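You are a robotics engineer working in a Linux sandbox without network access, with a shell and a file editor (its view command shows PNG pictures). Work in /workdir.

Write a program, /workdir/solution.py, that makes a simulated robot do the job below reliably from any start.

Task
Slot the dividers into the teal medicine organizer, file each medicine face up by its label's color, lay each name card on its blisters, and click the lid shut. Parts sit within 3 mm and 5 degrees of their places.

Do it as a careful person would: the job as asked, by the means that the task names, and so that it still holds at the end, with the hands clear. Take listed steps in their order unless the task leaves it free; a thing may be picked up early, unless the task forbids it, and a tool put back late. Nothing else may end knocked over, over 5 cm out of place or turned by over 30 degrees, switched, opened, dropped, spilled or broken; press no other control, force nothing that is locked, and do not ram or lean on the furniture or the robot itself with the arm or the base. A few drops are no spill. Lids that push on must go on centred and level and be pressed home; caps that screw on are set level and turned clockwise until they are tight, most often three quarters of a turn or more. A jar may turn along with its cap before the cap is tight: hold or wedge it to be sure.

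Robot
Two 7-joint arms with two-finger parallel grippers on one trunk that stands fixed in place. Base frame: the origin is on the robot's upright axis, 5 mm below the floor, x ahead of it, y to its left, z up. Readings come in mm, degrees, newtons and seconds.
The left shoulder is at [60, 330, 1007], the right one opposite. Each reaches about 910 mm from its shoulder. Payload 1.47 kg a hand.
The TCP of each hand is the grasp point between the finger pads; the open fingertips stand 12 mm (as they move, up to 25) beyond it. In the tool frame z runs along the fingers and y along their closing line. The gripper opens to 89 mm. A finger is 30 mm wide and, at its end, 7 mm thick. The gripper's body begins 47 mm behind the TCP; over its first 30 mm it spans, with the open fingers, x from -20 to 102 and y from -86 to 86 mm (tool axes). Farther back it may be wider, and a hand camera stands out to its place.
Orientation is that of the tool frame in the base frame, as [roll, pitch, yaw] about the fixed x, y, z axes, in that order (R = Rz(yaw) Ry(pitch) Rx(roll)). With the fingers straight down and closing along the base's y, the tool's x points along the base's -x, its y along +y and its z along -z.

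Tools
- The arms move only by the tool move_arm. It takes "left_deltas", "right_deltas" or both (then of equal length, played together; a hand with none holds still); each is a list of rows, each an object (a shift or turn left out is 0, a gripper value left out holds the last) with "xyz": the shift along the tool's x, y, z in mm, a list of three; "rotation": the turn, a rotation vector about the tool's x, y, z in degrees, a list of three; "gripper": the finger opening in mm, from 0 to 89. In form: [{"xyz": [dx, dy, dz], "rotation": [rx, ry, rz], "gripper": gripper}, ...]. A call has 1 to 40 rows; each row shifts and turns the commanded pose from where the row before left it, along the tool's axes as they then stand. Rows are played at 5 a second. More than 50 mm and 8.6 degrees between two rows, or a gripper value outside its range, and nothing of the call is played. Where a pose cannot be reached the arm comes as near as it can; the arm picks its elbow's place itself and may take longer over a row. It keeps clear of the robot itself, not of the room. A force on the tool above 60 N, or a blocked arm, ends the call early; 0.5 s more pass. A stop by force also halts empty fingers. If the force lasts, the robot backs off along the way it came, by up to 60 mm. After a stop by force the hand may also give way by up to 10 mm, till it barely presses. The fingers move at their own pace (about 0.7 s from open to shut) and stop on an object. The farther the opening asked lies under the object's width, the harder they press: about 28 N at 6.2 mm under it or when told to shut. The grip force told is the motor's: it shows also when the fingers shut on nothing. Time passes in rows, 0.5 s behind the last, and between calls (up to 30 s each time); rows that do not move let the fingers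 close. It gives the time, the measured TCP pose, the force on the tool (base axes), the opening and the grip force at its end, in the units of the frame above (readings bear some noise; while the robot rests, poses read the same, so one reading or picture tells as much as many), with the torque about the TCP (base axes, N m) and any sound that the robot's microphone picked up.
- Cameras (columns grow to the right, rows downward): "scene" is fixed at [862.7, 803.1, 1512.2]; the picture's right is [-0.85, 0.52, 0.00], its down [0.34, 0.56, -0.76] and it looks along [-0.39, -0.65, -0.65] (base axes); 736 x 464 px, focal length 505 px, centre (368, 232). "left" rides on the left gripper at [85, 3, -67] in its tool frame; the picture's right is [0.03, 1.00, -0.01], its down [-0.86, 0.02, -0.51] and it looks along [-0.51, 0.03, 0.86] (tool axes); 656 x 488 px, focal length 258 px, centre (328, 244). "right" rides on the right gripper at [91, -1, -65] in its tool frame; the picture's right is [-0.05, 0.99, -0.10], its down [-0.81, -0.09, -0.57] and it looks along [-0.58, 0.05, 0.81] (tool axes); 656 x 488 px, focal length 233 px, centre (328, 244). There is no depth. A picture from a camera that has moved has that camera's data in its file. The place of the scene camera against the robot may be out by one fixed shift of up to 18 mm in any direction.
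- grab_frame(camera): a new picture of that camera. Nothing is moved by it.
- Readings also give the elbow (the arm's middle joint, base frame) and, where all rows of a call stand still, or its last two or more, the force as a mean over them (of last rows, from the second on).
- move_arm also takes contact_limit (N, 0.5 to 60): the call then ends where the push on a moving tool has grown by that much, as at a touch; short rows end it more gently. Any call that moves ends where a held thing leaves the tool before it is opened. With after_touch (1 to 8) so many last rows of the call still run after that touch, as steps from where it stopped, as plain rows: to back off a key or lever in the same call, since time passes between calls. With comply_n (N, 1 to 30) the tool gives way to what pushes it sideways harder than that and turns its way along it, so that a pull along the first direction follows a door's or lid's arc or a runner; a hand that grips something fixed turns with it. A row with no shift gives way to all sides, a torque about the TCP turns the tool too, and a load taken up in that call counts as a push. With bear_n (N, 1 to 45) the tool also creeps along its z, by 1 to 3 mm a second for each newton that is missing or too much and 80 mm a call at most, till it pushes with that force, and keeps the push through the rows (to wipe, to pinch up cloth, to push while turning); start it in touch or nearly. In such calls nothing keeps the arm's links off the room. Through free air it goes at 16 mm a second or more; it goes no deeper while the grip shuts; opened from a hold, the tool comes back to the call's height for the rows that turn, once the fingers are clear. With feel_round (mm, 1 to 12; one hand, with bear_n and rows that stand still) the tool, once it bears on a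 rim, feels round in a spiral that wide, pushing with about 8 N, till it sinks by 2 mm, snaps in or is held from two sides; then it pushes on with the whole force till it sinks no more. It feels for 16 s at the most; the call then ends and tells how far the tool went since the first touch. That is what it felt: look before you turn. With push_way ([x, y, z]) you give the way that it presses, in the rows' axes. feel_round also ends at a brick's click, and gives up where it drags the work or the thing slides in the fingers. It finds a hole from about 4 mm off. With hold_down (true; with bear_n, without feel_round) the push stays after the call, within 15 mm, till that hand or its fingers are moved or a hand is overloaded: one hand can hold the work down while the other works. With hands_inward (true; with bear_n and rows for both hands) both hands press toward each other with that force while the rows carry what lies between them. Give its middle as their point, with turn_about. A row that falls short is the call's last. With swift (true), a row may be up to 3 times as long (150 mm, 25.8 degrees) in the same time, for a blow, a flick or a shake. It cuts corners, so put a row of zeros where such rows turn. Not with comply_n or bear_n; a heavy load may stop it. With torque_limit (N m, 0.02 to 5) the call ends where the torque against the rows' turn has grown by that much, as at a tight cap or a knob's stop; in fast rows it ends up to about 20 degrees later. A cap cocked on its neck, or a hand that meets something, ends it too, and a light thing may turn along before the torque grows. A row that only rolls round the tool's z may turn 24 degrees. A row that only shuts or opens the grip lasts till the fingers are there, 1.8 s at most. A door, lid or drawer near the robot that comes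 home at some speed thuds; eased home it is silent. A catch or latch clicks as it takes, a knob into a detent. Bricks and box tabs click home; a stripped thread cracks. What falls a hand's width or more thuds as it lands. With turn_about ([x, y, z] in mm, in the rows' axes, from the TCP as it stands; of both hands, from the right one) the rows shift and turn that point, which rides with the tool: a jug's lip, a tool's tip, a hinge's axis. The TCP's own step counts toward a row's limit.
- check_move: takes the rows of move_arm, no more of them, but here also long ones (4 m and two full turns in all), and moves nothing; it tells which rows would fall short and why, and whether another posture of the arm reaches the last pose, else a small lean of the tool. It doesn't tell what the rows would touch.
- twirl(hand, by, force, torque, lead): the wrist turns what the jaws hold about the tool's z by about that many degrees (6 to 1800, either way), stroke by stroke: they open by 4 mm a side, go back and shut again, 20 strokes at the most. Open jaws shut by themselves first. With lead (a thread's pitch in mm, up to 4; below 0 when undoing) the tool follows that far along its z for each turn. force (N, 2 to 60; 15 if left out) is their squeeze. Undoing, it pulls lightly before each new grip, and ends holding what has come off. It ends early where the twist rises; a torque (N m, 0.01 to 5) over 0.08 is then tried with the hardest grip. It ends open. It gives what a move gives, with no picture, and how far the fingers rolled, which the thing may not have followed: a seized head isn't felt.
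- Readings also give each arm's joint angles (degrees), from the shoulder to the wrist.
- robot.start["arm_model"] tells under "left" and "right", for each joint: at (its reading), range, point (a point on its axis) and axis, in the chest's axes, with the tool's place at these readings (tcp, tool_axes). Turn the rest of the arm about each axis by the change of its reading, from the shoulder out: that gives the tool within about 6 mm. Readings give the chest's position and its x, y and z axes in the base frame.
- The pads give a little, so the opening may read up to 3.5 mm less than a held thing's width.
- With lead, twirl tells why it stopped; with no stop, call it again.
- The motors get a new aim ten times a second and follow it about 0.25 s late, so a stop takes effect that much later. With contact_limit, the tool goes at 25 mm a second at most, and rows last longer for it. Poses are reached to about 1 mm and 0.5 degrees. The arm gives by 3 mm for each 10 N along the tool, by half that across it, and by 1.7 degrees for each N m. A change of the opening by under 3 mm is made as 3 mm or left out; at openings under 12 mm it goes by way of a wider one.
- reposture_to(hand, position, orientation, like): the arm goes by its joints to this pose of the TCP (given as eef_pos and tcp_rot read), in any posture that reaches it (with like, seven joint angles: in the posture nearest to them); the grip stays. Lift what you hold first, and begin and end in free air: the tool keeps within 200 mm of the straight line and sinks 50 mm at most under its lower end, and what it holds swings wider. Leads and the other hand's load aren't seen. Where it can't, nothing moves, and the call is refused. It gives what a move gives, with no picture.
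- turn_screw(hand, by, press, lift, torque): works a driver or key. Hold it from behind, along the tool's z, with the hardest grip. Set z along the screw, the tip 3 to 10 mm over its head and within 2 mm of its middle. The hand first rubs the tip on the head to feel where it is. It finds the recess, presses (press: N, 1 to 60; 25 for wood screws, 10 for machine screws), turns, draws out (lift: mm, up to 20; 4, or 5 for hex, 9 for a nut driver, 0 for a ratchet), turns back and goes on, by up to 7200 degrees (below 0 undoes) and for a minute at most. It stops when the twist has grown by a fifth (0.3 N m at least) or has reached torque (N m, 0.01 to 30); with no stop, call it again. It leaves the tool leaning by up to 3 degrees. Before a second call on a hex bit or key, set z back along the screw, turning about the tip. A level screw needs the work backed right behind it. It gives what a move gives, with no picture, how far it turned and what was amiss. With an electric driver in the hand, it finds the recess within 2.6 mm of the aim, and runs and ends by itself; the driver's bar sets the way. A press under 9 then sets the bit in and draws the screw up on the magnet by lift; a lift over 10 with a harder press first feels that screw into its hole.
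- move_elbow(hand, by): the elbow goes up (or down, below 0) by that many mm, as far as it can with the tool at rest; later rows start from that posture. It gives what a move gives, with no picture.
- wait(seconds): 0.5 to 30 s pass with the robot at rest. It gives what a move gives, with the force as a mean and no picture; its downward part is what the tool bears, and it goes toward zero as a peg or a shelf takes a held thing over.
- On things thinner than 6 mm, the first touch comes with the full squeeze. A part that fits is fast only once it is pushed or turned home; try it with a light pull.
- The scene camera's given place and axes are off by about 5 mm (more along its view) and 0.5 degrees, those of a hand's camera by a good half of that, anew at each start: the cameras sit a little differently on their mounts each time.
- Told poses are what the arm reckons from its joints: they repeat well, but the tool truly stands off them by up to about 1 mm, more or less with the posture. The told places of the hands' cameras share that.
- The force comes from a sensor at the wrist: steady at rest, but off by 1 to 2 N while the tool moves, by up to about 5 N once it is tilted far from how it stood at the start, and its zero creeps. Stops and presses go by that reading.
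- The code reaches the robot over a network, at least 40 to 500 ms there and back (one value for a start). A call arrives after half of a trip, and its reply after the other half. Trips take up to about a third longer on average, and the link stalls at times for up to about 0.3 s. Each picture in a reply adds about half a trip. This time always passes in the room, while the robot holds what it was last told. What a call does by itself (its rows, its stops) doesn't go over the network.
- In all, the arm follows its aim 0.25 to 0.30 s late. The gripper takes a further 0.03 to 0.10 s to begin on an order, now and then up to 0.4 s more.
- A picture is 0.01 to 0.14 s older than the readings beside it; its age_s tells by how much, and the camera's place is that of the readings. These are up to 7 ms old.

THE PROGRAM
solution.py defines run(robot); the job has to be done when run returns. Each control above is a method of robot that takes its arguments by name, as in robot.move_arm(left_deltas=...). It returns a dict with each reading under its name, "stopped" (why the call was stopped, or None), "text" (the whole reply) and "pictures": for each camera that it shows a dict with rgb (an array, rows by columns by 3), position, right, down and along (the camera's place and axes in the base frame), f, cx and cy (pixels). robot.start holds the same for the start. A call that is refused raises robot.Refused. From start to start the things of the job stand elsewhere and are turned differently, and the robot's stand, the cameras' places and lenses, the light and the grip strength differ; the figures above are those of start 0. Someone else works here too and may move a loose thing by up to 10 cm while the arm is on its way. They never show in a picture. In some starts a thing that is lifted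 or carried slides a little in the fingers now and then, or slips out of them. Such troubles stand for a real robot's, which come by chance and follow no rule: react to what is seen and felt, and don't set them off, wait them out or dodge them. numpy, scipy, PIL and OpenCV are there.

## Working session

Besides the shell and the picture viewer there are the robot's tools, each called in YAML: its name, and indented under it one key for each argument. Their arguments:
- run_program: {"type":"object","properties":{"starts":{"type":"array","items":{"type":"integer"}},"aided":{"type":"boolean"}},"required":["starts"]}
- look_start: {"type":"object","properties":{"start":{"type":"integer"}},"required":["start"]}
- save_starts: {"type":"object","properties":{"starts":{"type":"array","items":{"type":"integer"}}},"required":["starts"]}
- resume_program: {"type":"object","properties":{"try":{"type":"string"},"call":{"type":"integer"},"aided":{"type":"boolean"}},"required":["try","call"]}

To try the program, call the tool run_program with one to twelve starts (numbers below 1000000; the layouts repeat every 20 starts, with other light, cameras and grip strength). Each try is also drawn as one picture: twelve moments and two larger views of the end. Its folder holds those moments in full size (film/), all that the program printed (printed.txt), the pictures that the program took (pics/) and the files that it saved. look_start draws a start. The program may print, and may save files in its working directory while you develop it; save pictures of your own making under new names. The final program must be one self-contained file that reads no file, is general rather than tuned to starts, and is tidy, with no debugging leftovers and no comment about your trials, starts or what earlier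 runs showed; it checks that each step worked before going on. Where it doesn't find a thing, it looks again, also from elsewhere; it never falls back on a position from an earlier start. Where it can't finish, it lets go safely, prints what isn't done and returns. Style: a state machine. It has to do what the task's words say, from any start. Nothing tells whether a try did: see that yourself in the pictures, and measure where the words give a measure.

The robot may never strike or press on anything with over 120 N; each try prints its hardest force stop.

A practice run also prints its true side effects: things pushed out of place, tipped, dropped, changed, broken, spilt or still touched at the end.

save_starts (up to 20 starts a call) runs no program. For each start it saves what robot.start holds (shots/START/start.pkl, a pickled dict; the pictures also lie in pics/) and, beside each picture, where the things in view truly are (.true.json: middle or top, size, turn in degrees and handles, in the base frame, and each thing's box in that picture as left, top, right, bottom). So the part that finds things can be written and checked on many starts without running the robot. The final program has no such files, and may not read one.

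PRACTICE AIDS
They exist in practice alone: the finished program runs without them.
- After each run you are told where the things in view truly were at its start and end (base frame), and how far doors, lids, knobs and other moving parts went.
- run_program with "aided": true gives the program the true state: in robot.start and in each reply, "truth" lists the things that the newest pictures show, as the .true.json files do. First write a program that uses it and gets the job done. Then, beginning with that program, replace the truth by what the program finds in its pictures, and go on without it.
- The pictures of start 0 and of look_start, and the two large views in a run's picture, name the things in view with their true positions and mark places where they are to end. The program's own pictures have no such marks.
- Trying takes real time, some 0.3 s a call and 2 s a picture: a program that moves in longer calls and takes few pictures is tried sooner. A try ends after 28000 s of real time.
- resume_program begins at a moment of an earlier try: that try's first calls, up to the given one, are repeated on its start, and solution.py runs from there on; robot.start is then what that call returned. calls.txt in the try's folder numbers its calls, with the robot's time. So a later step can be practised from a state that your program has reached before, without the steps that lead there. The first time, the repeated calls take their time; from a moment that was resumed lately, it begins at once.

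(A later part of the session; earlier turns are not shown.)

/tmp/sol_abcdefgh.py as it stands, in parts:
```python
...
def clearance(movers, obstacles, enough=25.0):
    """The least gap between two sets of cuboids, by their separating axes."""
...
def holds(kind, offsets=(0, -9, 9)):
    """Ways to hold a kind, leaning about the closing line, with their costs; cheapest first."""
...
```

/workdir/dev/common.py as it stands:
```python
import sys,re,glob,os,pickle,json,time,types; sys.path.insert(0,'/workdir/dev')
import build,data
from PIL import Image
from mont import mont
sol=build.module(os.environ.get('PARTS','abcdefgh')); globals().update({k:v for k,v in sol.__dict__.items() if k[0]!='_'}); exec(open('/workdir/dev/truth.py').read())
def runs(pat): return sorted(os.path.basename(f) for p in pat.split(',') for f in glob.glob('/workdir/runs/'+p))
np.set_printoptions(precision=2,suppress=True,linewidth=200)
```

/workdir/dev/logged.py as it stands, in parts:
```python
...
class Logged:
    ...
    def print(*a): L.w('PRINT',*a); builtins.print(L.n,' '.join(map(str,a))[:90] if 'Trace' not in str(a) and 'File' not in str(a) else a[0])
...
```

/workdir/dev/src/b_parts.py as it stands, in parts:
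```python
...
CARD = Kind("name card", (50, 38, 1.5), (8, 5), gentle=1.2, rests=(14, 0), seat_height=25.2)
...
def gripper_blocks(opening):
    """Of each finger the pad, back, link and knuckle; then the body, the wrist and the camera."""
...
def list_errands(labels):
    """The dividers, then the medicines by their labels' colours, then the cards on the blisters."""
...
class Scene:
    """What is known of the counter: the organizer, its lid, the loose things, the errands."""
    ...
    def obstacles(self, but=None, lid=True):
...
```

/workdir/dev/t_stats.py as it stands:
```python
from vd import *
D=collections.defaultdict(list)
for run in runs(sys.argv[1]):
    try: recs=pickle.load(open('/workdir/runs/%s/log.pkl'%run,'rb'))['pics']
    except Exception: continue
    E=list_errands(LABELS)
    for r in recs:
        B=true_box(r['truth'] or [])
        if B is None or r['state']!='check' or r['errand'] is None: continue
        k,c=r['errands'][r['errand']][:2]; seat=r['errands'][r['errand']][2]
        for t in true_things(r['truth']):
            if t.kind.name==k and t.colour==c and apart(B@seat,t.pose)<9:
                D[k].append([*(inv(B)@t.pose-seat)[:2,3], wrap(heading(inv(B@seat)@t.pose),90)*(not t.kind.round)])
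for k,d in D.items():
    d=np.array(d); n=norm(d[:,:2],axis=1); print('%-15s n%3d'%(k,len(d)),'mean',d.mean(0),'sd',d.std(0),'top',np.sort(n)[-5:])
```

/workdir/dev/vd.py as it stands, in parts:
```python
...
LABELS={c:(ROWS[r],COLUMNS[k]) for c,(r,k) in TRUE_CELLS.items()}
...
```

run_program:
  starts: [420,421,422,423,424,425,426,427,428,429,430,415]
  aided: true

```text
start 420: the program ran to its end; ended at 742 s after 445 calls; force stops 0; side effects: none; picture: runs/027_start420/film.png
truly, at the start (base frame, mm): teal medicine organizer middle [544.0, 198.0, 846.0], turned -99.0 degrees; white divider middle [505.0, 38.0, 843.0], turned 126.0 degrees; white divider middle [534.0, -9.0, 848.0], turned 126.0 degrees; white divider middle [553.0, -35.0, 848.0], turned 126.0 degrees; white divider middle [571.0, -61.0, 848.0], turned 126.0 degrees; cold and cough carton middle [491.0, 491.0, 837.0], turned 44.0 degrees; antacid tub middle [550.0, 478.0, 841.0], turned -92.0 degrees; lip gel pot middle [611.0, 391.0, 837.0], turned -134.0 degrees; blue blister bundle middle [461.0, 562.0, 836.0], turned 87.0 degrees; cramp relief card middle [665.0, -131.0, 841.0], turned -92.0 degrees; green blister bundle middle [556.0, 554.0, 836.0], turned -50.0 degrees; gas relief card middle [672.0, 27.0, 841.0], turned -92.0 degrees; pink blister bundle middle [499.0, 379.0, 836.0], turned 179.0 degrees; allergy relief card middle [669.0, -52.0, 841.0], turned -92.0 degrees; divider holder middle [543.0, -22.0, 833.0], turned -54.0 degrees; teal medicine organizer lid middle [664.0, 179.0, 936.0], turned to 122.0 degrees (shut 0.0, open 122.0)
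truly, at the end (base frame, mm): teal medicine organizer middle [545.0, 200.0, 846.0], turned -99.0 degrees; white divider middle [587.0, 231.0, 847.0], turned 81.0 degrees; white divider middle [576.0, 157.0, 847.0], turned 81.0 degrees; white divider middle [515.0, 243.0, 847.0], turned -99.0 degrees; white divider middle [503.0, 168.0, 847.0], turned -99.0 degrees; cold and cough carton middle [593.0, 268.0, 841.0], turned 81.0 degrees; antacid tub middle [581.0, 194.0, 845.0], turned -88.0 degrees; lip gel pot middle [568.0, 119.0, 841.0], turned -132.0 degrees; blue blister bundle middle [520.0, 280.0, 840.0], turned 81.0 degrees; cramp relief card middle [520.0, 279.0, 851.0], turned -99.0 degrees; green blister bundle middle [508.0, 205.0, 840.0], turned -99.0 degrees; gas relief card middle [672.0, 27.0, 841.0], turned -92.0 degrees; pink blister bundle middle [497.0, 131.0, 840.0], turned -99.0 degrees; allergy relief card middle [669.0, -52.0, 841.0], turned -92.0 degrees
truly, parts that move: teal medicine organizer lid turns from 0 (shut) to 122 (open) degrees: 122 at the start, 122 to 122 on the way, 122 at the end; scale tare button slides from 0 (shut) to 2 (open) mm: -0 at the start, -0 to -0 on the way, -0 at the end; left drawer slides from 0 (shut) to 340 (open) mm: 0 at the start, 0 to 0 on the way, 0 at the end; thermometer key slides from 0 (shut) to 1 (open) mm: -0 at the start, -0 to -0 on the way, -0 at the end; print key slides from 0 (shut) to 2 (open) mm: -0 at the start, -0 to -0 on the way, -0 at the end
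238 choose: no green name card is seen where a hand can take it
263 choose: no green name card is seen where a hand can take it
289 choose: no green name card is seen where a hand can take it
314 choose: no green name card is seen where a hand can take it
340 choose: no pink name card is seen where a hand can take it
366 choose: no pink name card is seen where a hand can take it
392 choose: no pink name card is seen where a hand can take it
417 choose: no pink name card is seen where a hand can take it
444 Not done: green name card, pink name card, lid
END n13 pin 251.0 grn 241.7 yep 2.1 yaw 7 tilt 0

start 421: the program ran to its end; ended at 697 s after 407 calls; force stops 0; side effects: none; picture: runs/027_start421/film.png
truly, at the start (base frame, mm): teal medicine organizer middle [537.0, 139.0, 850.0], turned -90.0 degrees; white divider middle [496.0, -84.0, 852.0], turned 93.0 degrees; white divider middle [498.0, -116.0, 852.0], turned 93.0 degrees; white divider middle [499.0, -148.0, 852.0], turned 93.0 degrees; white divider middle [501.0, -180.0, 852.0], turned 93.0 degrees; cold and cough carton middle [600.0, 419.0, 841.0], turned 138.0 degrees; antacid tub middle [446.0, 296.0, 845.0], turned -154.0 degrees; lip gel pot middle [495.0, 454.0, 841.0], turned 22.0 degrees; blue blister bundle middle [546.0, 498.0, 839.0], turned -180.0 degrees; cramp relief card middle [615.0, -231.0, 844.0], turned -102.0 degrees; green blister bundle middle [436.0, 406.0, 839.0], turned -87.0 degrees; gas relief card middle [650.0, -62.0, 844.0], turned -102.0 degrees; pink blister bundle middle [590.0, 348.0, 839.0], turned -177.0 degrees; allergy relief card middle [633.0, -146.0, 844.0], turned -102.0 degrees; divider holder middle [498.0, -132.0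, 836.0], turned -87.0 degrees; teal medicine organizer lid middle [658.0, 140.0, 940.0], turned to 122.0 degrees (shut 0.0, open 122.0)
truly, at the end (base frame, mm): teal medicine organizer middle [538.0, 137.0, 850.0], turned -90.0 degrees; white divider middle [575.0, 100.0, 851.0], turned 90.0 degrees; white divider middle [501.0, 100.0, 851.0], turned 89.0 degrees; white divider middle [502.0, 175.0, 851.0], turned 89.0 degrees; white divider middle [576.0, 175.0, 851.0], turned 90.0 degrees; cold and cough carton middle [576.0, 211.0, 845.0], turned 89.0 degrees; antacid tub middle [575.0, 138.0, 849.0], turned -156.0 degrees; lip gel pot middle [575.0, 63.0, 845.0], turned 12.0 degrees; blue blister bundle middle [502.0, 212.0, 843.0], turned -90.0 degrees; cramp relief card middle [615.0, -231.0, 844.0], turned -102.0 degrees; green blister bundle middle [502.0, 138.0, 843.0], turned -90.0 degrees; gas relief card middle [502.0, 137.0, 855.0], turned -91.0 degrees; pink blister bundle middle [502.0, 62.0, 843.0], turned -90.0 degrees; allergy relief card middle [501.0, 63.0, 855.0], turned -90.0 degrees; sponge middle [669.0, 576.0, 845.0]
truly, parts that move: teal medicine organizer lid turns from 0 (shut) to 122 (open) degrees: 122 at the start, 122 to 122 on the way, 122 at the end; scale tare button slides from 0 (shut) to 2 (open) mm: -0 at the start, -0 to -0 on the way, -0 at the end; thermometer key slides from 0 (shut) to 2 (open) mm: -0 at the start, -0 to -0 on the way, -0 at the end; print key slides from 0 (shut) to 2 (open) mm: -0 at the start, -0 to -0 on the way, -0 at the end
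156 grasp: the fingers missed the green blister bundle
263 choose: no blue name card is seen where a hand can take it
328 choose: no blue name card is seen where a hand can take it
353 choose: no blue name card is seen where a hand can take it
378 choose: no blue name card is seen where a hand can take it
406 Not done: blue name card, lid
END n13 bln 457.6 pin 1.6 rec 1.6 yaw 12 tilt 0

start 422: the program ran to its end; ended at 1539 s after 797 calls; force stops 0; side effects: none; picture: runs/027_start422/film.png
truly, at the start (base frame, mm): teal medicine organizer middle [475.0, 122.0, 842.0], turned -83.0 degrees; white divider middle [462.0, -45.0, 844.0], turned 89.0 degrees; white divider middle [461.0, -77.0, 844.0], turned 89.0 degrees; white divider middle [461.0, -109.0, 844.0], turned 89.0 degrees; white divider middle [464.0, -163.0, 839.0], turned 93.0 degrees; cold and cough carton middle [594.0, 310.0, 833.0], turned -50.0 degrees; antacid tub middle [524.0, 379.0, 837.0], turned -127.0 degrees; lip gel pot middle [431.0, 325.0, 833.0], turned -109.0 degrees; blue blister bundle middle [449.0, 452.0, 831.0], turned -35.0 degrees; cramp relief card middle [601.0, -146.0, 835.0], turned -90.0 degrees; green blister bundle middle [655.0, 490.0, 831.0], turned 179.0 degrees; gas relief card middle [601.0, 13.0, 835.0], turned -90.0 degrees; pink blister bundle middle [509.0, 286.0, 831.0], turned 46.0 degrees; allergy relief card middle [601.0, -67.0, 835.0], turned -90.0 degrees; divider holder middle [461.0, -93.0, 828.0], turned -91.0 degrees; card rest middle [601.0, -67.0, 827.0], turned -90.0 degrees
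truly, at the end (base frame, mm): teal medicine organizer middle [475.0, 124.0, 842.0], turned -83.0 degrees; white divider middle [444.0, 83.0, 843.0], turned 98.0 degrees; white divider middle [435.0, 157.0, 843.0], turned 98.0 degrees; white divider middle [517.0, 93.0, 843.0], turned 97.0 degrees; white divider middle [507.0, 167.0, 843.0], turned -82.0 degrees; cold and cough carton middle [502.0, 204.0, 837.0], turned -83.0 degrees; antacid tub middle [513.0, 129.0, 841.0], turned -132.0 degrees; lip gel pot middle [523.0, 55.0, 837.0], turned -110.0 degrees; blue blister bundle middle [429.0, 193.0, 835.0], turned -83.0 degrees; cramp relief card middle [601.0, -146.0, 835.0], turned -90.0 degrees; green blister bundle middle [439.0, 120.0, 835.0], turned 97.0 degrees; gas relief card middle [601.0, 13.0, 835.0], turned -90.0 degrees; pink blister bundle middle [450.0, 45.0, 835.0], turned 97.0 degrees; allergy relief card middle [601.0, -67.0, 835.0], turned -90.0 degrees; softgel blister middle [572.0, -505.0, 824.0], turned -98.0 degrees; softgel blister middle [638.0, -458.0, 824.0], turned -93.0 degrees
truly, parts that move: teal medicine organizer lid turns from 0 (shut) to 122 (open) degrees: 122 at the start, 122 to 122 on the way, 122 at the end; scale tare button slides from 0 (shut) to 2 (open) mm: -0 at the start, -0 to -0 on the way, -0 at the end; thermometer key slides from 0 (shut) to 1 (open) mm: -0 at the start, -0 to -0 on the way, -0 at the end; next name key slides from 0 (shut) to 2 (open) mm: -0 at the start, -0 to -0 on the way, -0 at the end; print key slides from 0 (shut) to 2 (open) mm: -0 at the start, -0 to -0 on the way, -0 at the end; printer power key slides from 0 (shut) to 2 (open) mm: -0 at the start, -0 to -0 on the way, -0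 at the end; left drawer slides from 0 (shut) to 340 (open) mm: 0 at the start, 0 to 0 on the way, 0 at the end
92 place: the white divider does not go down to its seat
130 grasp: the white divider slipped out of the fingers
164 approach: the white divider is not where it was
241 grasp: the white divider slipped out of the fingers
295 grasp: the white divider slipped out of the fingers
329 approach: the white divider is not where it was
487 choose: no blue name card is seen where a hand can take it
512 choose: no blue name card is seen where a hand can take it
539 choose: no blue name card is seen where a hand can take it
565 choose: no blue name card is seen where a hand can take it
590 choose: no green name card is seen where a hand can take it
616 choose: no green name card is seen where a hand can take it
641 choose: no green name card is seen where a hand can take it
666 choose: no green name card is seen where a hand can take it
691 choose: no pink name card is seen where a hand can take it
717 choose: no pink name card is seen where a hand can take it
744 choose: no pink name card is seen where a hand can take it
770 choose: no pink name card is seen where a hand can take it
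796 Not done: blue name card, green name card, pink name card, lid
END n13 bln 381.0 grn 193.9 pin 189.3 yaw 7 tilt 0

start 423: the program ran to its end; ended at 983 s after 522 calls; force stops 0; side effects: none; picture: runs/027_start423/film.png
truly, at the start (base frame, mm): teal medicine organizer middle [493.0, 166.0, 837.0], turned -80.0 degrees; white divider middle [440.0, -35.0, 839.0], turned 88.0 degrees; white divider middle [439.0, -67.0, 839.0], turned 88.0 degrees; white divider middle [437.0, -98.0, 839.0], turned 88.0 degrees; white divider middle [436.0, -130.0, 839.0], turned 88.0 degrees; cold and cough carton middle [569.0, 515.0, 828.0], turned -24.0 degrees; antacid tub middle [398.0, 364.0, 832.0], turned 107.0 degrees; lip gel pot middle [486.0, 353.0, 828.0], turned 97.0 degrees; blue blister bundle middle [354.0, 464.0, 827.0], turned 91.0 degrees; cramp relief card middle [605.0, -210.0, 831.0], turned -62.0 degrees; green blister bundle middle [413.0, 502.0, 827.0], turned 74.0 degrees; gas relief card middle [524.0, -59.0, 831.0], turned -62.0 degrees; pink blister bundle middle [443.0, 419.0, 827.0], turned 22.0 degrees; allergy relief card middle [564.0, -134.0, 831.0], turned -62.0 degrees; teal medicine organizer lid middle [612.0, 188.0, 928.0], turned to 122.0 degrees (shut 0.0, open 122.0); divider holder middle [438.0, -82.0, 824.0], turned -92.0 degrees
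truly, at the end (base frame, mm): teal medicine organizer middle [495.0, 164.0, 837.0], turned -79.0 degrees; white divider middle [524.0, 208.0, 838.0], turned 100.0 degrees; white divider middle [466.0, 120.0, 838.0], turned 100.0 degrees; white divider middle [452.0, 195.0, 838.0], turned 100.0 degrees; white divider middle [538.0, 134.0, 838.0], turned 100.0 degrees; cold and cough carton middle [517.0, 245.0, 832.0], turned -80.0 degrees; antacid tub middle [531.0, 170.0, 836.0], turned 110.0 degrees; lip gel pot middle [545.0, 98.0, 832.0], turned 102.0 degrees; blue blister bundle middle [446.0, 232.0, 831.0], turned 100.0 degrees; cramp relief card middle [605.0, -210.0, 831.0], turned -62.0 degrees; green blister bundle middle [460.0, 157.0, 831.0], turned 100.0 degrees; gas relief card middle [524.0, -59.0, 831.0], turned -62.0 degrees; pink blister bundle middle [473.0, 83.0, 831.0], turned 100.0 degrees; allergy relief card middle [564.0, -134.0, 831.0], turned -62.0 degrees; sponge middle [644.0, 591.0, 833.0]
truly, parts that move: teal medicine organizer lid turns from 0 (shut) to 122 (open) degrees: 122 at the start, 122 to 122 on the way, 122 at the end; scale tare button slides from 0 (shut) to 2 (open) mm: -0 at the start, -0 to -0 on the way, -0 at the end; print key slides from 0 (shut) to 2 (open) mm: -0 at the start, -0 to -0 on the way, -0 at the end; next name key slides from 0 (shut) to 2 (open) mm: -0 at the start, -0 to -0 on the way, -0 at the end; printer power key slides from 0 (shut) to 2 (open) mm: -0 at the start, -0 to -0 on the way, -0 at the end; left drawer slides from 0 (shut) to 340 (open) mm: 0 at the start, 0 to 0 on the way, 0 at the end
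215 choose: no blue name card is seen where a hand can take it
241 choose: no blue name card is seen where a hand can take it
266 choose: no blue name card is seen where a hand can take it
291 choose: no blue name card is seen where a hand can take it
316 choose: no green name card is seen where a hand can take it
342 choose: no green name card is seen where a hand can take it
367 choose: no green name card is seen where a hand can take it
392 choose: no green name card is seen where a hand can take it
417 choose: no pink name card is seen where a hand can take it
443 choose: no pink name card is seen where a hand can take it
469 choose: no pink name card is seen where a hand can take it
495 choose: no pink name card is seen where a hand can take it
521 Not done: blue name card, green name card, pink name card, lid
END n13 bln 469.2 pin 235.1 grn 225.5 yaw 17 tilt 0

start 424: the program ran to its end; ended at 1066 s after 527 calls; force stops 0; side effects: none; picture: runs/027_start424/film.png
truly, at the start (base frame, mm): teal medicine organizer middle [419.0, 71.0, 847.0], turned -91.0 degrees; white divider middle [368.0, -128.0, 844.0], turned 93.0 degrees; white divider middle [352.0, -179.0, 849.0], turned 96.0 degrees; white divider middle [356.0, -211.0, 849.0], turned 96.0 degrees; white divider middle [359.0, -243.0, 849.0], turned 96.0 degrees; cold and cough carton middle [566.0, 210.0, 838.0], turned -94.0 degrees; antacid tub middle [505.0, 416.0, 842.0], turned 99.0 degrees; lip gel pot middle [382.0, 253.0, 838.0], turned -84.0 degrees; blue blister bundle middle [437.0, 320.0, 837.0], turned 35.0 degrees; cramp relief card middle [446.0, -271.0, 841.0], turned -101.0 degrees; green blister bundle middle [533.0, 302.0, 837.0], turned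 -11.0 degrees; gas relief card middle [478.0, -104.0, 841.0], turned -101.0 degrees; pink blister bundle middle [443.0, 237.0, 837.0], turned -144.0 degrees; allergy relief card middle [462.0, -188.0, 841.0], turned -101.0 degrees; teal medicine organizer lid middle [539.0, 68.0, 938.0], turned to 122.0 degrees (shut 0.0, open 122.0); divider holder middle [354.0, -195.0, 834.0], turned -84.0 degrees
truly, at the end (base frame, mm): teal medicine organizer middle [418.0, 71.0, 847.0], turned -92.0 degrees; white divider middle [457.0, 107.0, 848.0], turned 88.0 degrees; white divider middle [381.0, 34.0, 848.0], turned 88.0 degrees; white divider middle [383.0, 110.0, 848.0], turned 88.0 degrees; white divider middle [455.0, 32.0, 848.0], turned -92.0 degrees; cold and cough carton middle [458.0, 145.0, 842.0], turned -92.0 degrees; antacid tub middle [456.0, 69.0, 846.0], turned 100.0 degrees; lip gel pot middle [455.0, -6.0, 843.0], turned -59.0 degrees; blue blister bundle middle [385.0, 147.0, 841.0], turned 88.0 degrees; cramp relief card middle [446.0, -271.0, 841.0], turned -101.0 degrees; green blister bundle middle [384.0, 72.0, 841.0], turned -92.0 degrees; gas relief card middle [478.0, -104.0, 841.0], turned -101.0 degrees; pink blister bundle middle [380.0, -3.0, 841.0], turned -92.0 degrees; allergy relief card middle [462.0, -188.0, 841.0], turned -101.0 degrees; softgel blister middle [499.0, -567.0, 830.0], turned -20.0 degrees; digital thermometer middle [508.0, -391.0, 832.0], turned -59.0 degrees
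truly, parts that move: teal medicine organizer lid turns from 0 (shut) to 122 (open) degrees: 122 at the start, 122 to 122 on the way, 122 at the end; scale tare button slides from 0 (shut) to 2 (open) mm: -0 at the start, -0 to -0 on the way, -0 at the end; next name key slides from 0 (shut) to 2 (open) mm: -0 at the start, -0 to -0 on the way, -0 at the end; printer power key slides from 0 (shut) to 2 (open) mm: -0 at the start, -0 to -0 on the way, -0 at the end; thermometer key slides from 0 (shut) to 1 (open) mm: -0 at the start, -0 to -0 on the way, -0 at the end; print key slides from 0 (shut) to 2 (open) mm: -0 at the start, -0 to -0 on the way, -0 at the end
215 choose: no blue name card is seen where a hand can take it
241 choose: no blue name card is seen where a hand can take it
267 choose: no blue name card is seen where a hand can take it
293 choose: no blue name card is seen where a hand can take it
319 choose: no green name card is seen where a hand can take it
345 choose: no green name card is seen where a hand can take it
371 choose: no green name card is seen where a hand can take it
396 choose: no green name card is seen where a hand can take it
421 choose: no pink name card is seen where a hand can take it
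447 choose: no pink name card is seen where a hand can take it
473 choose: no pink name card is seen where a hand can take it
499 choose: no pink name card is seen where a hand can take it
526 Not done: blue name card, green name card, pink name card, lid
END n13 bln 423.1 pin 202.6 grn 200.8 yaw 9 tilt 0

start 425: the program ran to its end; ended at 901 s after 528 calls; force stops 0; side effects: none; picture: runs/027_start425/film.png
truly, at the start (base frame, mm): teal medicine organizer middle [507.0, 175.0, 842.0], turned -82.0 degrees; white divider middle [478.0, -54.0, 844.0], turned 94.0 degrees; white divider middle [480.0, -85.0, 844.0], turned 94.0 degrees; white divider middle [482.0, -117.0, 844.0], turned 94.0 degrees; white divider middle [484.0, -149.0, 844.0], turned 94.0 degrees; cold and cough carton middle [438.0, 459.0, 833.0], turned -49.0 degrees; antacid tub middle [533.0, 368.0, 837.0], turned 176.0 degrees; lip gel pot middle [372.0, 505.0, 833.0], turned -2.0 degrees; blue blister bundle middle [403.0, 330.0, 832.0], turned -157.0 degrees; cramp relief card middle [624.0, -125.0, 837.0], turned -95.0 degrees; green blister bundle middle [378.0, 404.0, 832.0], turned -145.0 degrees; gas relief card middle [638.0, 29.0, 837.0], turned -95.0 degrees; pink blister bundle middle [561.0, 585.0, 832.0], turned 152.0 degrees; allergy relief card middle [631.0, -48.0, 837.0], turned -95.0 degrees; divider holder middle [481.0, -101.0, 829.0], turned -86.0 degrees; teal medicine organizer lid middle [627.0, 192.0, 933.0], turned to 122.0 degrees (shut 0.0, open 122.0)
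truly, at the end (base frame, mm): teal medicine organizer middle [508.0, 175.0, 842.0], turned -82.0 degrees; white divider middle [540.0, 217.0, 843.0], turned 98.0 degrees; white divider middle [550.0, 143.0, 843.0], turned 98.0 degrees; white divider middle [477.0, 133.0, 843.0], turned 98.0 degrees; white divider middle [466.0, 207.0, 843.0], turned 98.0 degrees; cold and cough carton middle [534.0, 254.0, 837.0], turned -83.0 degrees; antacid tub middle [544.0, 180.0, 841.0], turned 178.0 degrees; lip gel pot middle [555.0, 104.0, 837.0], turned -14.0 degrees; blue blister bundle middle [461.0, 245.0, 836.0], turned -82.0 degrees; cramp relief card middle [624.0, -125.0, 837.0], turned -95.0 degrees; green blister bundle middle [471.0, 170.0, 836.0], turned -82.0 degrees; gas relief card middle [638.0, 29.0, 837.0], turned -95.0 degrees; pink blister bundle middle [483.0, 95.0, 836.0], turned 98.0 degrees; allergy relief card middle [631.0, -48.0, 837.0], turned -95.0 degrees; sponge middle [646.0, 668.0, 838.0]
truly, parts that move: teal medicine organizer lid turns from 0 (shut) to 122 (open) degrees: 122 at the start, 122 to 122 on the way, 122 at the end; scale tare button slides from 0 (shut) to 2 (open) mm: -0 at the start, -0 to -0 on the way, -0 at the end; thermometer key slides from 0 (shut) to 1 (open) mm: -0 at the start, -0 to -0 on the way, -0 at the end; print key slides from 0 (shut) to 2 (open) mm: -0 at the start, -0 to -0 on the way, -0 at the end
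220 choose: no blue name card is seen where a hand can take it
246 choose: no blue name card is seen where a hand can take it
271 choose: no blue name card is seen where a hand can take it
297 choose: no blue name card is seen where a hand can take it
322 choose: no green name card is seen where a hand can take it
348 choose: no green name card is seen where a hand can take it
373 choose: no green name card is seen where a hand can take it
398 choose: no green name card is seen where a hand can take it
424 choose: no pink name card is seen where a hand can take it
450 choose: no pink name card is seen where a hand can take it
475 choose: no pink name card is seen where a hand can take it
501 choose: no pink name card is seen where a hand can take it
527 Not done: blue name card, green name card, pink name card, lid
END n13 bln 403.7 grn 217.7 pin 206.3 yaw 13 tilt 0

start 426: the program ran to its end; ended at 632 s after 385 calls; force stops 0; side effects: none; picture: runs/027_start426/film.png
truly, at the start (base frame, mm): teal medicine organizer middle [554.0, 30.0, 843.0], turned -100.0 degrees; white divider middle [487.0, -170.0, 845.0], turned 88.0 degrees; white divider middle [486.0, -202.0, 845.0], turned 88.0 degrees; white divider middle [485.0, -234.0, 845.0], turned 88.0 degrees; white divider middle [484.0, -266.0, 845.0], turned 88.0 degrees; cold and cough carton middle [572.0, 197.0, 834.0], turned 70.0 degrees; antacid tub middle [713.0, 251.0, 838.0], turned 80.0 degrees; lip gel pot middle [650.0, 194.0, 834.0], turned 10.0 degrees; blue blister bundle middle [529.0, 330.0, 833.0], turned -127.0 degrees; cramp relief card middle [574.0, -330.0, 838.0], turned -103.0 degrees; green blister bundle middle [633.0, 415.0, 833.0], turned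 -158.0 degrees; gas relief card middle [608.0, -181.0, 838.0], turned -103.0 degrees; pink blister bundle middle [648.0, 275.0, 833.0], turned -34.0 degrees; allergy relief card middle [591.0, -256.0, 838.0], turned -103.0 degrees; teal medicine organizer lid middle [673.0, 9.0, 933.0], turned to 122.0 degrees (shut 0.0, open 122.0); softgel blister middle [665.0, -595.0, 826.0], turned -78.0 degrees
truly, at the end (base frame, mm): teal medicine organizer middle [555.0, 30.0, 843.0], turned -100.0 degrees; white divider middle [599.0, 61.0, 844.0], turned -99.0 degrees; white divider middle [586.0, -13.0, 844.0], turned -100.0 degrees; white divider middle [526.0, 73.0, 844.0], turned 80.0 degrees; white divider middle [513.0, -1.0, 844.0], turned 80.0 degrees; cold and cough carton middle [605.0, 98.0, 838.0], turned 80.0 degrees; antacid tub middle [592.0, 25.0, 842.0], turned 159.0 degrees; lip gel pot middle [580.0, -50.0, 838.0], turned -18.0 degrees; blue blister bundle middle [532.0, 110.0, 837.0], turned -99.0 degrees; cramp relief card middle [532.0, 110.0, 848.0], turned -99.0 degrees; gas relief card middle [521.0, 37.0, 848.0], turned -100.0 degrees; pink blister bundle middle [508.0, -38.0, 837.0], turned -99.0 degrees; allergy relief card middle [591.0, -256.0, 838.0], turned -103.0 degrees; softgel blister middle [665.0, -595.0, 826.0], turned -78.0 degrees; divider holder middle [486.0, -218.0, 830.0], turned -92.0 degrees
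truly, parts that move: teal medicine organizer lid turns from 0 (shut) to 122 (open) degrees: 122 at the start, 122 to 122 on the way, 122 at the end; scale tare button slides from 0 (shut) to 2 (open) mm: -0 at the start, -0 to -0 on the way, -0 at the end; printer power key slides from 0 (shut) to 2 (open) mm: -0 at the start, -0 to -0 on the way, -0 at the end; next name key slides from 0 (shut) to 2 (open) mm: -0 at the start, -0 to -0 on the way, -0 at the end; print key slides from 0 (shut) to 2 (open) mm: -0 at the start, -0 to -0 on the way, -0 at the end
236 choose: no green name card is seen where a hand can take it
282 choose: no pink name card is seen where a hand can take it
307 choose: no pink name card is seen where a hand can take it
332 choose: no pink name card is seen where a hand can take it
357 choose: no pink name card is seen where a hand can take it
384 Not done: pink name card, lid
END n13 pin 233.9 grn 1.8 pib 1.7 yaw 3 tilt 0

start 427: the program ran to its end; ended at 1157 s after 603 calls; force stops 0; side effects: none; picture: runs/027_start427/film.png
truly, at the start (base frame, mm): teal medicine organizer middle [371.0, -79.0, 840.0], turned -99.0 degrees; white divider middle [308.0, -257.0, 837.0], turned 99.0 degrees; white divider middle [331.0, -307.0, 842.0], turned 98.0 degrees; white divider middle [335.0, -338.0, 842.0], turned 98.0 degrees; white divider middle [340.0, -370.0, 842.0], turned 98.0 degrees; cold and cough carton middle [470.0, 172.0, 831.0], turned 124.0 degrees; antacid tub middle [522.0, 263.0, 835.0], turned 34.0 degrees; lip gel pot middle [463.0, 70.0, 831.0], turned -166.0 degrees; blue blister bundle middle [395.0, 158.0, 830.0], turned 138.0 degrees; cramp relief card middle [438.0, -450.0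, 835.0], turned -99.0 degrees; green blister bundle middle [394.0, 255.0, 830.0], turned -25.0 degrees; gas relief card middle [465.0, -281.0, 835.0], turned -99.0 degrees; pink blister bundle middle [360.0, 97.0, 830.0], turned -54.0 degrees; allergy relief card middle [451.0, -366.0, 835.0], turned -99.0 degrees; teal medicine organizer lid middle [491.0, -97.0, 931.0], turned to 122.0 degrees (shut 0.0, open 122.0); divider holder middle [333.0, -323.0, 827.0], turned -82.0 degrees
truly, at the end (base frame, mm): teal medicine organizer middle [373.0, -78.0, 840.0], turned -99.0 degrees; white divider middle [415.0, -48.0, 841.0], turned 81.0 degrees; white divider middle [343.0, -35.0, 841.0], turned 81.0 degrees; white divider middle [331.0, -110.0, 841.0], turned 81.0 degrees; white divider middle [404.0, -122.0, 841.0], turned -99.0 degrees; cold and cough carton middle [421.0, -11.0, 835.0], turned 81.0 degrees; antacid tub middle [409.0, -84.0, 839.0], turned 28.0 degrees; lip gel pot middle [397.0, -158.0, 836.0], turned -160.0 degrees; blue blister bundle middle [349.0, 2.0, 834.0], turned 81.0 degrees; cramp relief card middle [438.0, -450.0, 835.0], turned -99.0 degrees; green blister bundle middle [337.0, -74.0, 834.0], turned -99.0 degrees; gas relief card middle [465.0, -281.0, 835.0], turned -99.0 degrees; pink blister bundle middle [325.0, -147.0, 834.0], turned -99.0 degrees; allergy relief card middle [451.0, -366.0, 835.0], turned -99.0 degrees; digital thermometer middle [486.0, -514.0, 825.0], turned -99.0 degrees; thermometer key middle [494.0, -468.0, 831.0], slid to -0.0 (shut 0.0, open 2.0)
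truly, parts that move: teal medicine organizer lid turns from 0 (shut) to 122 (open) degrees: 122 at the start, 122 to 122 on the way, 122 at the end; scale tare button slides from 0 (shut) to 2 (open) mm: -0 at the start, -0 to -0 on the way, -0 at the end; thermometer key slides from 0 (shut) to 2 (open) mm: -0 at the start, -0 to -0 on the way, -0 at the end; printer power key slides from 0 (shut) to 2 (open) mm: -0 at the start, -0 to -0 on the way, -0 at the end; next name key slides from 0 (shut) to 2 (open) mm: -0 at the start, -0 to -0 on the way, -0 at the end; print key slides from 0 (shut) to 2 (open) mm: -0 at the start, -0 to -0 on the way, -0 at the end; left drawer slides from 0 (shut) to 340 (open) mm: 0 at the start, 0 to 0 on the way, 0 at the end
37 carry: the white divider slipped out of the fingers
101 approach: the white divider is not where it was
298 choose: no blue name card is seen where a hand can take it
324 choose: no blue name card is seen where a hand can take it
349 choose: no blue name card is seen where a hand can take it
374 choose: no blue name card is seen where a hand can take it
399 choose: no green name card is seen where a hand can take it
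424 choose: no green name card is seen where a hand can take it
450 choose: no green name card is seen where a hand can take it
475 choose: no green name card is seen where a hand can take it
500 choose: no pink name card is seen where a hand can take it
525 choose: no pink name card is seen where a hand can take it
550 choose: no pink name card is seen where a hand can take it
575 choose: no pink name card is seen where a hand can take it
602 Not done: blue name card, green name card, pink name card, lid
END n13 bln 460.8 pin 252.6 grn 244.7 yaw 0 tilt 0

start 428: the program ran to its end; ended at 997 s after 518 calls; force stops 0; side effects: none; picture: runs/027_start428/film.png
truly, at the start (base frame, mm): teal medicine organizer middle [475.0, 32.0, 845.0], turned -87.0 degrees; white divider middle [402.0, -124.0, 847.0], turned 95.0 degrees; white divider middle [405.0, -155.0, 847.0], turned 95.0 degrees; white divider middle [407.0, -187.0, 847.0], turned 95.0 degrees; white divider middle [404.0, -237.0, 842.0], turned 94.0 degrees; cold and cough carton middle [444.0, 213.0, 836.0], turned -169.0 degrees; antacid tub middle [374.0, 282.0, 840.0], turned 11.0 degrees; lip gel pot middle [530.0, 372.0, 836.0], turned 127.0 degrees; blue blister bundle middle [470.0, 322.0, 834.0], turned -76.0 degrees; cramp relief card middle [555.0, -295.0, 839.0], turned -85.0 degrees; green blister bundle middle [547.0, 205.0, 834.0], turned 146.0 degrees; gas relief card middle [539.0, -124.0, 839.0], turned -85.0 degrees; pink blister bundle middle [397.0, 386.0, 834.0], turned 164.0 degrees; allergy relief card middle [547.0, -209.0, 839.0], turned -85.0 degrees; divider holder middle [406.0, -171.0, 831.0], turned -85.0 degrees; teal medicine organizer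 lid middle [595.0, 37.0, 935.0], turned to 122.0 degrees (shut 0.0, open 122.0)
truly, at the end (base frame, mm): teal medicine organizer middle [474.0, 32.0, 845.0], turned -87.0 degrees; white divider middle [513.0, -3.0, 846.0], turned 94.0 degrees; white divider middle [440.0, -8.0, 846.0], turned 93.0 degrees; white divider middle [436.0, 68.0, 846.0], turned 94.0 degrees; white divider middle [509.0, 72.0, 846.0], turned -86.0 degrees; cold and cough carton middle [507.0, 110.0, 840.0], turned -87.0 degrees; antacid tub middle [511.0, 33.0, 844.0], turned 9.0 degrees; lip gel pot middle [516.0, -42.0, 840.0], turned 121.0 degrees; blue blister bundle middle [433.0, 107.0, 838.0], turned -87.0 degrees; cramp relief card middle [555.0, -295.0, 839.0], turned -85.0 degrees; green blister bundle middle [438.0, 31.0, 838.0], turned 93.0 degrees; gas relief card middle [539.0, -124.0, 839.0], turned -85.0 degrees; pink blister bundle middle [443.0, -44.0, 838.0], turned 93.0 degrees; allergy relief card middle [547.0, -209.0, 839.0], turned -85.0 degrees; sponge middle [597.0, 529.0, 840.0]
truly, parts that move: teal medicine organizer lid turns from 0 (shut) to 122 (open) degrees: 122 at the start, 122 to 122 on the way, 122 at the end; scale tare button slides from 0 (shut) to 2 (open) mm: -0 at the start, -0 to -0 on the way, -0 at the end; print key slides from 0 (shut) to 2 (open) mm: -0 at the start, -0 to -0 on the way, -0 at the end; next name key slides from 0 (shut) to 2 (open) mm: -0 at the start, -0 to -0 on the way, -0 at the end; printer power key slides from 0 (shut) to 2 (open) mm: -0 at the start, -0 to -0 on the way, -0 at the end
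213 choose: no blue name card is seen where a hand can take it
238 choose: no blue name card is seen where a hand can take it
263 choose: no blue name card is seen where a hand can take it
288 choose: no blue name card is seen where a hand can take it
313 choose: no green name card is seen where a hand can take it
339 choose: no green name card is seen where a hand can take it
365 choose: no green name card is seen where a hand can take it
390 choose: no green name card is seen where a hand can take it
415 choose: no pink name card is seen where a hand can take it
440 choose: no pink name card is seen where a hand can take it
465 choose: no pink name card is seen where a hand can take it
491 choose: no pink name card is seen where a hand can take it
517 Not done: blue name card, green name card, pink name card, lid
END n13 bln 418.3 pin 194.7 grn 184.3 yaw 2 tilt 0

start 429: the program ran to its end; ended at 1053 s after 556 calls; force stops 0; side effects: none; picture: runs/027_start429/film.png
truly, at the start (base frame, mm): teal medicine organizer middle [430.0, -10.0, 844.0], turned -87.0 degrees; white divider middle [384.0, -173.0, 846.0], turned 98.0 degrees; white divider middle [389.0, -205.0, 846.0], turned 98.0 degrees; white divider middle [393.0, -236.0, 846.0], turned 98.0 degrees; white divider middle [398.0, -268.0, 846.0], turned 98.0 degrees; cold and cough carton middle [477.0, 166.0, 835.0], turned -10.0 degrees; antacid tub middle [376.0, 195.0, 839.0], turned -144.0 degrees; lip gel pot middle [362.0, 307.0, 835.0], turned -78.0 degrees; blue blister bundle middle [551.0, 355.0, 834.0], turned 73.0 degrees; cramp relief card middle [529.0, -345.0, 838.0], turned -85.0 degrees; green blister bundle middle [376.0, 373.0, 834.0], turned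 -109.0 degrees; gas relief card middle [516.0, -192.0, 838.0], turned -85.0 degrees; pink blister bundle middle [474.0, 242.0, 834.0], turned 90.0 degrees; allergy relief card middle [523.0, -268.0, 838.0], turned -85.0 degrees; divider holder middle [391.0, -221.0, 831.0], turned -82.0 degrees; teal medicine organizer lid middle [551.0, -5.0, 934.0], turned to 122.0 degrees (shut 0.0, open 122.0)
truly, at the end (base frame, mm): teal medicine organizer middle [431.0, -12.0, 844.0], turned -88.0 degrees; white divider middle [397.0, -51.0, 845.0], turned 92.0 degrees; white divider middle [394.0, 24.0, 845.0], turned 92.0 degrees; white divider middle [470.0, -48.0, 845.0], turned -88.0 degrees; white divider middle [467.0, 27.0, 845.0], turned -88.0 degrees; cold and cough carton middle [465.0, 65.0, 839.0], turned -88.0 degrees; antacid tub middle [469.0, -12.0, 843.0], turned -144.0 degrees; lip gel pot middle [472.0, -86.0, 839.0], turned -126.0 degrees; blue blister bundle middle [393.0, 63.0, 838.0], turned 92.0 degrees; cramp relief card middle [529.0, -345.0, 838.0], turned -85.0 degrees; green blister bundle middle [396.0, -12.0, 838.0], turned -88.0 degrees; gas relief card middle [516.0, -192.0, 838.0], turned -85.0 degrees; pink blister bundle middle [398.0, -89.0, 838.0], turned 92.0 degrees; allergy relief card middle [523.0, -268.0, 838.0], turned -85.0 degrees; divider holder middle [391.0, -215.0, 831.0], turned -83.0 degrees; sponge middle [644.0, 513.0, 839.0]
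truly, parts that move: teal medicine organizer lid turns from 0 (shut) to 122 (open) degrees: 122 at the start, 122 to 122 on the way, 122 at the end; scale tare button slides from 0 (shut) to 2 (open) mm: -0 at the start, -0 to -0 on the way, -0 at the end; print key slides from 0 (shut) to 2 (open) mm: -0 at the start, -0 to -0 on the way, -0 at the end; next name key slides from 0 (shut) to 2 (open) mm: -0 at the start, -0 to -0 on the way, -0 at the end; thermometer key slides from 0 (shut) to 2 (open) mm: -0 at the start, -0 to -0 on the way, -0 at the end
111 approach: the yellow pot is not where it was
252 choose: no blue name card is seen where a hand can take it
278 choose: no blue name card is seen where a hand can take it
303 choose: no blue name card is seen where a hand can take it
328 choose: no blue name card is seen where a hand can take it
353 choose: no green name card is seen where a hand can take it
378 choose: no green name card is seen where a hand can take it
403 choose: no green name card is seen where a hand can take it
429 choose: no green name card is seen where a hand can take it
454 choose: no pink name card is seen where a hand can take it
479 choose: no pink name card is seen where a hand can take it
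504 choose: no pink name card is seen where a hand can take it
529 choose: no pink name card is seen where a hand can take it
555 Not done: blue name card, green name card, pink name card, lid
END n13 bln 429.5 pin 219.0 grn 215.9 yaw 3 tilt 0

start 430: the program ran to its end; ended at 1073 s after 571 calls; force stops 0; side effects: none; picture: runs/027_start430/film.png
truly, at the start (base frame, mm): teal medicine organizer middle [436.0, 85.0, 848.0], turned -88.0 degrees; white divider middle [428.0, -101.0, 850.0], turned 65.0 degrees; white divider middle [414.0, -130.0, 850.0], turned 65.0 degrees; white divider middle [400.0, -159.0, 850.0], turned 65.0 degrees; white divider middle [370.0, -207.0, 845.0], turned 61.0 degrees; cold and cough carton middle [557.0, 486.0, 839.0], turned 23.0 degrees; antacid tub middle [436.0, 496.0, 843.0], turned 159.0 degrees; lip gel pot middle [576.0, 247.0, 839.0], turned 157.0 degrees; blue blister bundle middle [440.0, 331.0, 837.0], turned 102.0 degrees; cramp relief card middle [514.0, -281.0, 842.0], turned -86.0 degrees; green blister bundle middle [510.0, 272.0, 837.0], turned -130.0 degrees; gas relief card middle [501.0, -109.0, 842.0], turned -86.0 degrees; pink blister bundle middle [475.0, 448.0, 837.0], turned -117.0 degrees; allergy relief card middle [508.0, -195.0, 842.0], turned -86.0 degrees; teal medicine organizer lid middle [557.0, 89.0, 938.0], turned to 122.0 degrees (shut 0.0, open 122.0); print key middle [630.0, -91.0, 871.0], slid to -0.0 (shut 0.0, open 2.0)
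truly, at the end (base frame, mm): teal medicine organizer middle [437.0, 84.0, 848.0], turned -88.0 degrees; white divider middle [402.0, 45.0, 849.0], turned 92.0 degrees; white divider middle [400.0, 120.0, 849.0], turned 92.0 degrees; white divider middle [475.0, 47.0, 849.0], turned 92.0 degrees; white divider middle [473.0, 123.0, 849.0], turned 92.0 degrees; cold and cough carton middle [472.0, 160.0, 843.0], turned 92.0 degrees; antacid tub middle [474.0, 86.0, 847.0], turned 103.0 degrees; lip gel pot middle [477.0, 11.0, 843.0], turned -146.0 degrees; blue blister bundle middle [399.0, 158.0, 841.0], turned 92.0 degrees; cramp relief card middle [514.0, -281.0, 842.0], turned -86.0 degrees; green blister bundle middle [401.0, 84.0, 841.0], turned -88.0 degrees; gas relief card middle [501.0, -109.0, 842.0], turned -86.0 degrees; pink blister bundle middle [402.0, 8.0, 841.0], turned -88.0 degrees; allergy relief card middle [508.0, -195.0, 842.0], turned -86.0 degrees; softgel blister middle [509.0, -517.0, 831.0], turned -89.0 degrees
truly, parts that move: teal medicine organizer lid turns from 0 (shut) to 122 (open) degrees: 122 at the start, 122 to 122 on the way, 122 at the end; print key slides from 0 (shut) to 2 (open) mm: -0 at the start, -0 to -0 on the way, -0 at the end; green carton flap turns from 0 (shut) to 95 (open) degrees: 62 at the start, 62 to 62 on the way, 62 at the end; printer power key slides from 0 (shut) to 2 (open) mm: -0 at the start, -0 to -0 on the way, -0 at the end; scale tare button slides from 0 (shut) to 2 (open) mm: -0 at the start, -0 to -0 on the way, -0 at the end; thermometer key slides from 0 (shut) to 2 (open) mm: -0 at the start, -0 to -0 on the way, -0 at the end; next name key slides from 0 (shut) to 2 (open) mm: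 -0 at the start, -0 to -0 on the way, -0 at the end; left drawer slides from 0 (shut) to 340 (open) mm: 0 at the start, 0 to 0 on the way, 0 at the end
138 grasp: the fingers missed the blue blister bundle
261 choose: no blue name card is seen where a hand can take it
287 choose: no blue name card is seen where a hand can take it
313 choose: no blue name card is seen where a hand can take it
338 choose: no blue name card is seen where a hand can take it
363 choose: no green name card is seen where a hand can take it
388 choose: no green name card is seen where a hand can take it
414 choose: no green name card is seen where a hand can take it
440 choose: no green name card is seen where a hand can take it
467 choose: no pink name card is seen where a hand can take it
492 choose: no pink name card is seen where a hand can take it
517 choose: no pink name card is seen where a hand can take it
542 choose: no pink name card is seen where a hand can take it
570 Not done: blue name card, green name card, pink name card, lid
END n13 bln 454.1 pin 227.8 grn 216.3 yaw 2 tilt 0

start 415: the program ran to its end; ended at 1168 s after 598 calls; force stops 0; side effects: none; picture: runs/027_start415/film.png
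truly, at the start (base frame, mm): teal medicine organizer middle [380.0, 94.0, 839.0], turned -78.0 degrees; white divider middle [361.0, -115.0, 841.0], turned 135.0 degrees; white divider middle [383.0, -138.0, 841.0], turned 135.0 degrees; white divider middle [406.0, -160.0, 841.0], turned 135.0 degrees; white divider middle [429.0, -183.0, 841.0], turned 135.0 degrees; cold and cough carton middle [391.0, 269.0, 830.0], turned -140.0 degrees; antacid tub middle [275.0, 350.0, 834.0], turned 85.0 degrees; lip gel pot middle [391.0, 346.0, 830.0], turned -107.0 degrees; blue blister bundle middle [303.0, 257.0, 829.0], turned 51.0 degrees; cramp relief card middle [509.0, -238.0, 834.0], turned -79.0 degrees; green blister bundle middle [499.0, 462.0, 829.0], turned 19.0 degrees; gas relief card middle [476.0, -66.0, 834.0], turned -79.0 degrees; pink blister bundle middle [325.0, 437.0, 829.0], turned 32.0 degrees; allergy relief card middle [492.0, -152.0, 834.0], turned -79.0 degrees; teal medicine organizer lid middle [498.0, 120.0, 930.0], turned to 122.0 degrees (shut 0.0, open 122.0); scale tare button middle [534.0, 326.0, 837.0], slid to -0.0 (shut 0.0, open 2.0)
truly, at the end (base frame, mm): teal medicine organizer middle [380.0, 94.0, 839.0], turned -78.0 degrees; white divider middle [408.0, 139.0, 840.0], turned -78.0 degrees; white divider middle [424.0, 65.0, 840.0], turned -78.0 degrees; white divider middle [336.0, 122.0, 840.0], turned 102.0 degrees; white divider middle [353.0, 49.0, 840.0], turned 102.0 degrees; cold and cough carton middle [400.0, 176.0, 834.0], turned -78.0 degrees; antacid tub middle [416.0, 101.0, 838.0], turned 98.0 degrees; lip gel pot middle [433.0, 28.0, 834.0], turned -110.0 degrees; blue blister bundle middle [328.0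, 159.0, 833.0], turned 102.0 degrees; cramp relief card middle [509.0, -238.0, 834.0], turned -79.0 degrees; green blister bundle middle [345.0, 86.0, 833.0], turned 103.0 degrees; gas relief card middle [476.0, -66.0, 834.0], turned -79.0 degrees; pink blister bundle middle [360.0, 13.0, 833.0], turned 102.0 degrees; allergy relief card middle [492.0, -152.0, 834.0], turned -79.0 degrees; sponge middle [478.0, 584.0, 835.0]; softgel blister middle [587.0, -522.0, 822.0], turned -53.0 degrees
truly, parts that move: teal medicine organizer lid turns from 0 (shut) to 122 (open) degrees: 122 at the start, 122 to 122 on the way, 122 at the end; scale tare button slides from 0 (shut) to 2 (open) mm: -0 at the start, -0 to -0 on the way, -0 at the end; thermometer key slides from 0 (shut) to 2 (open) mm: -0 at the start, -0 to -0 on the way, -0 at the end; print key slides from 0 (shut) to 2 (open) mm: -0 at the start, -0 to -0 on the way, -0 at the end; next name key slides from 0 (shut) to 2 (open) mm: -0 at the start, -0 to -0 on the way, -0 at the end
61 approach: the white divider is not where it was
291 choose: no blue name card is seen where a hand can take it
317 choose: no blue name card is seen where a hand can take it
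343 choose: no blue name card is seen where a hand can take it
369 choose: no blue name card is seen where a hand can take it
394 choose: no green name card is seen where a hand can take it
419 choose: no green name card is seen where a hand can take it
444 choose: no green name card is seen where a hand can take it
469 choose: no green name card is seen where a hand can take it
494 choose: no pink name card is seen where a hand can take it
520 choose: no pink name card is seen where a hand can take it
545 choose: no pink name card is seen where a hand can take it
570 choose: no pink name card is seen where a hand can take it
597 Not done: blue name card, green name card, pink name card, lid
END n13 bln 437.1 pin 210.9 grn 201.3 yaw 1 tilt 0
```

```bash
cd /workdir/dev; cat t_plan.py; python3 - <<'E'
from vd import *
sc=Scene(box=np.eye(4),labels=LABELS,errands=list_errands(LABELS)); e=sc.errands[-1]
print([round(clearance(e.seat@h@gripper_blocks(41.0),sc.obstacles()),4) for c,h in holds(CARD)[:8]])
E
python3 t_stats.py '027_*'; python3 t_meas.py '027_*' check;  python3 t_meas.py '027_*' approach
```

```text
import os; os.environ['PARTS']='abcd'; os.environ['OMP_NUM_THREADS']='1'
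import sys; sys.path.insert(0,'/workdir/dev')
from vd import *
from multiprocessing import Pool
def setup(s):
    rob=types.SimpleNamespace(start=pickle.load(open(f'/workdir/shots/{s}/start.pkl','rb')))
    T=json.load(open(f'/workdir/shots/{s}/pics/000_scene.true.json'))['things']
    return [Arm(rob,'left'),Arm(rob,'right')],Scene(true_box(T),122,LABELS,true_things(T),list_errands(LABELS))
def one(s):
    arms,sc=setup(s); t0=time.time(); out=[]
    for e in sc.errands:
        th=min((t for t in sc.things if t.kind is e.kind and t.colour==e.colour),key=lambda t:apart(t.pose,sc.box))
        p=plan_errand(arms,th,e,sc); nm=e.kind.name[:3]+e.colour[0]
        if p is None: out.append(nm+' NONE')
        else:
            g=p.grips[0]; lean=tilt(g.hold@DOWN); gap=clearance(th.pose@g.hold@gripper_blocks(g.opening),sc.obstacles(th))
            flip=e.kind is CARD and abs(heading(inv(e.seat)@p.seat))>90
            if e.kind is CARTON: nm+=' %s b%.0f'%(spin_of(inv(e.seat)@p.seat).round(),g.hold[2,3])
            if e.kind is CARTON or lean>16 or gap<3 or len(p.grips)>1 or flip: out.append('%s %s c%.0f l%.0f g%.1f%s'%(nm,''.join(g.arm.name[0] for g in p.grips),p.cost,lean,gap,' FLIP'*bool(flip)))
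        sc.things.remove(th); e.done=True
    return '%d %.1fs '%(s,time.time()-t0)+' | '.join(out)
if __name__=='__main__': print('\n'.join(Pool(2).map(one,range(20))))
[np.float64(0.2), np.float64(0.2), np.float64(0.2), np.float64(0.2), np.float64(0.2), np.float64(0.2), np.float64(0.2), np.float64(0.2)]
divider         n 96 mean [ 0.15  0.01 -0.02] sd [0.52 0.55 0.43] top [1.16 1.3  1.3  1.56 1.56]
pot             n 24 mean [0.48 0.18 0.  ] sd [1.22 0.89 0.  ] top [2.07 2.3  2.3  2.48 2.48]
blister bundle  n 72 mean [0.14 0.09 0.03] sd [0.87 0.74 0.44] top [1.76 1.84 1.84 2.19 2.19]
tub             n 24 mean [ 0.07 -0.07  0.  ] sd [0.67 0.79 0.  ] top [1.28 1.5  1.5  1.54 1.54]
carton          n 24 mean [-0.05 -0.21 -0.17] sd [0.46 0.79 0.37] top [0.97 1.61 1.61 1.74 1.74]
name card       n 10 mean [-0.06  0.1   0.  ] sd [0.87 0.99 0.63] top [1.54 1.61 1.61 1.8  1.8 ]
divider 48 [0.67 0.68 0.71 0.82 0.84] [ 0.19 -0.11 -0.01] [0.9  0.48 0.06] [2.93 1.05 0.39]
carton 12 [0.7  0.72 0.72 0.72 0.76] [-0.04  0.01  0.01] [0.6  0.48 0.08] [1.03 1.   0.23]
tub 12 [0.58 0.58 0.58 0.6  0.62] [ 0.01 -0.29 -0.  ] [0.67 0.26 0.  ] [1.66 0.74 0.02]
pot 12 [0.38 0.54 0.57 0.57 0.6 ] [ 0.07  0.13 -0.04] [0.69 0.5  0.38] [1.66 1.01 0.8 ]
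blister bundle 36 [0.55 0.76 0.77 0.77 0.77] [-0.48 -0.25 -0.04] [0.66 0.56 0.16] [1.52 1.42 0.33]
name card 5 [0.67 0.69 0.7  0.86 0.99] [-0.24 -0.34  0.15] [0.74 0.83 0.23] [1.17 1.38 0.56]
divider 50 [0.68 0.74 0.78 0.79 0.79] [ 0.29 -0.02 -0.01] [0.99 0.68 0.02] [4.13 2.09 0.13]
carton 12 [0.39 0.47 0.52 0.59 0.63] [-0.11 -0.    0.  ] [0.58 0.38 0.08] [1.24 0.73 0.22]
tub 12 [0.59 0.63 0.67 0.68 0.69] [-0.4  -0.14 -0.  ] [0.51 0.51 0.01] [1.31 0.99 0.05]
pot 12 [0.4  0.43 0.49 0.54 0.56] [-0.51  0.09 -0.13] [0.4  0.6  0.13] [1.37 0.91 0.2 ]
blister bundle 38 [0.5  0.76 0.77 0.77 0.79] [-0.28 -0.12 -0.05] [0.54 0.6  0.16] [1.6  1.38 0.27]
name card 5 [0.61 0.69 0.73 1.   1.  ] [-0.4  -0.27  0.89] [1.04 0.51 0.82] [2.05 0.8  2.26]
('027_start420', 223, 'name card', True, np.float64(0.6857142857142857), array([-2.05, -0.68,  2.26]))
('027_start422', 32, 'divider', True, np.float64(0.7934782608695652), array([-4.13, -0.01,  0.01]))
('027_start422', 126, 'divider', np.False_, np.float64(0.6847826086956522), array([16.85,  0.94,  0.03]))
('027_start429', 50, 'divider', True, None, None)
```

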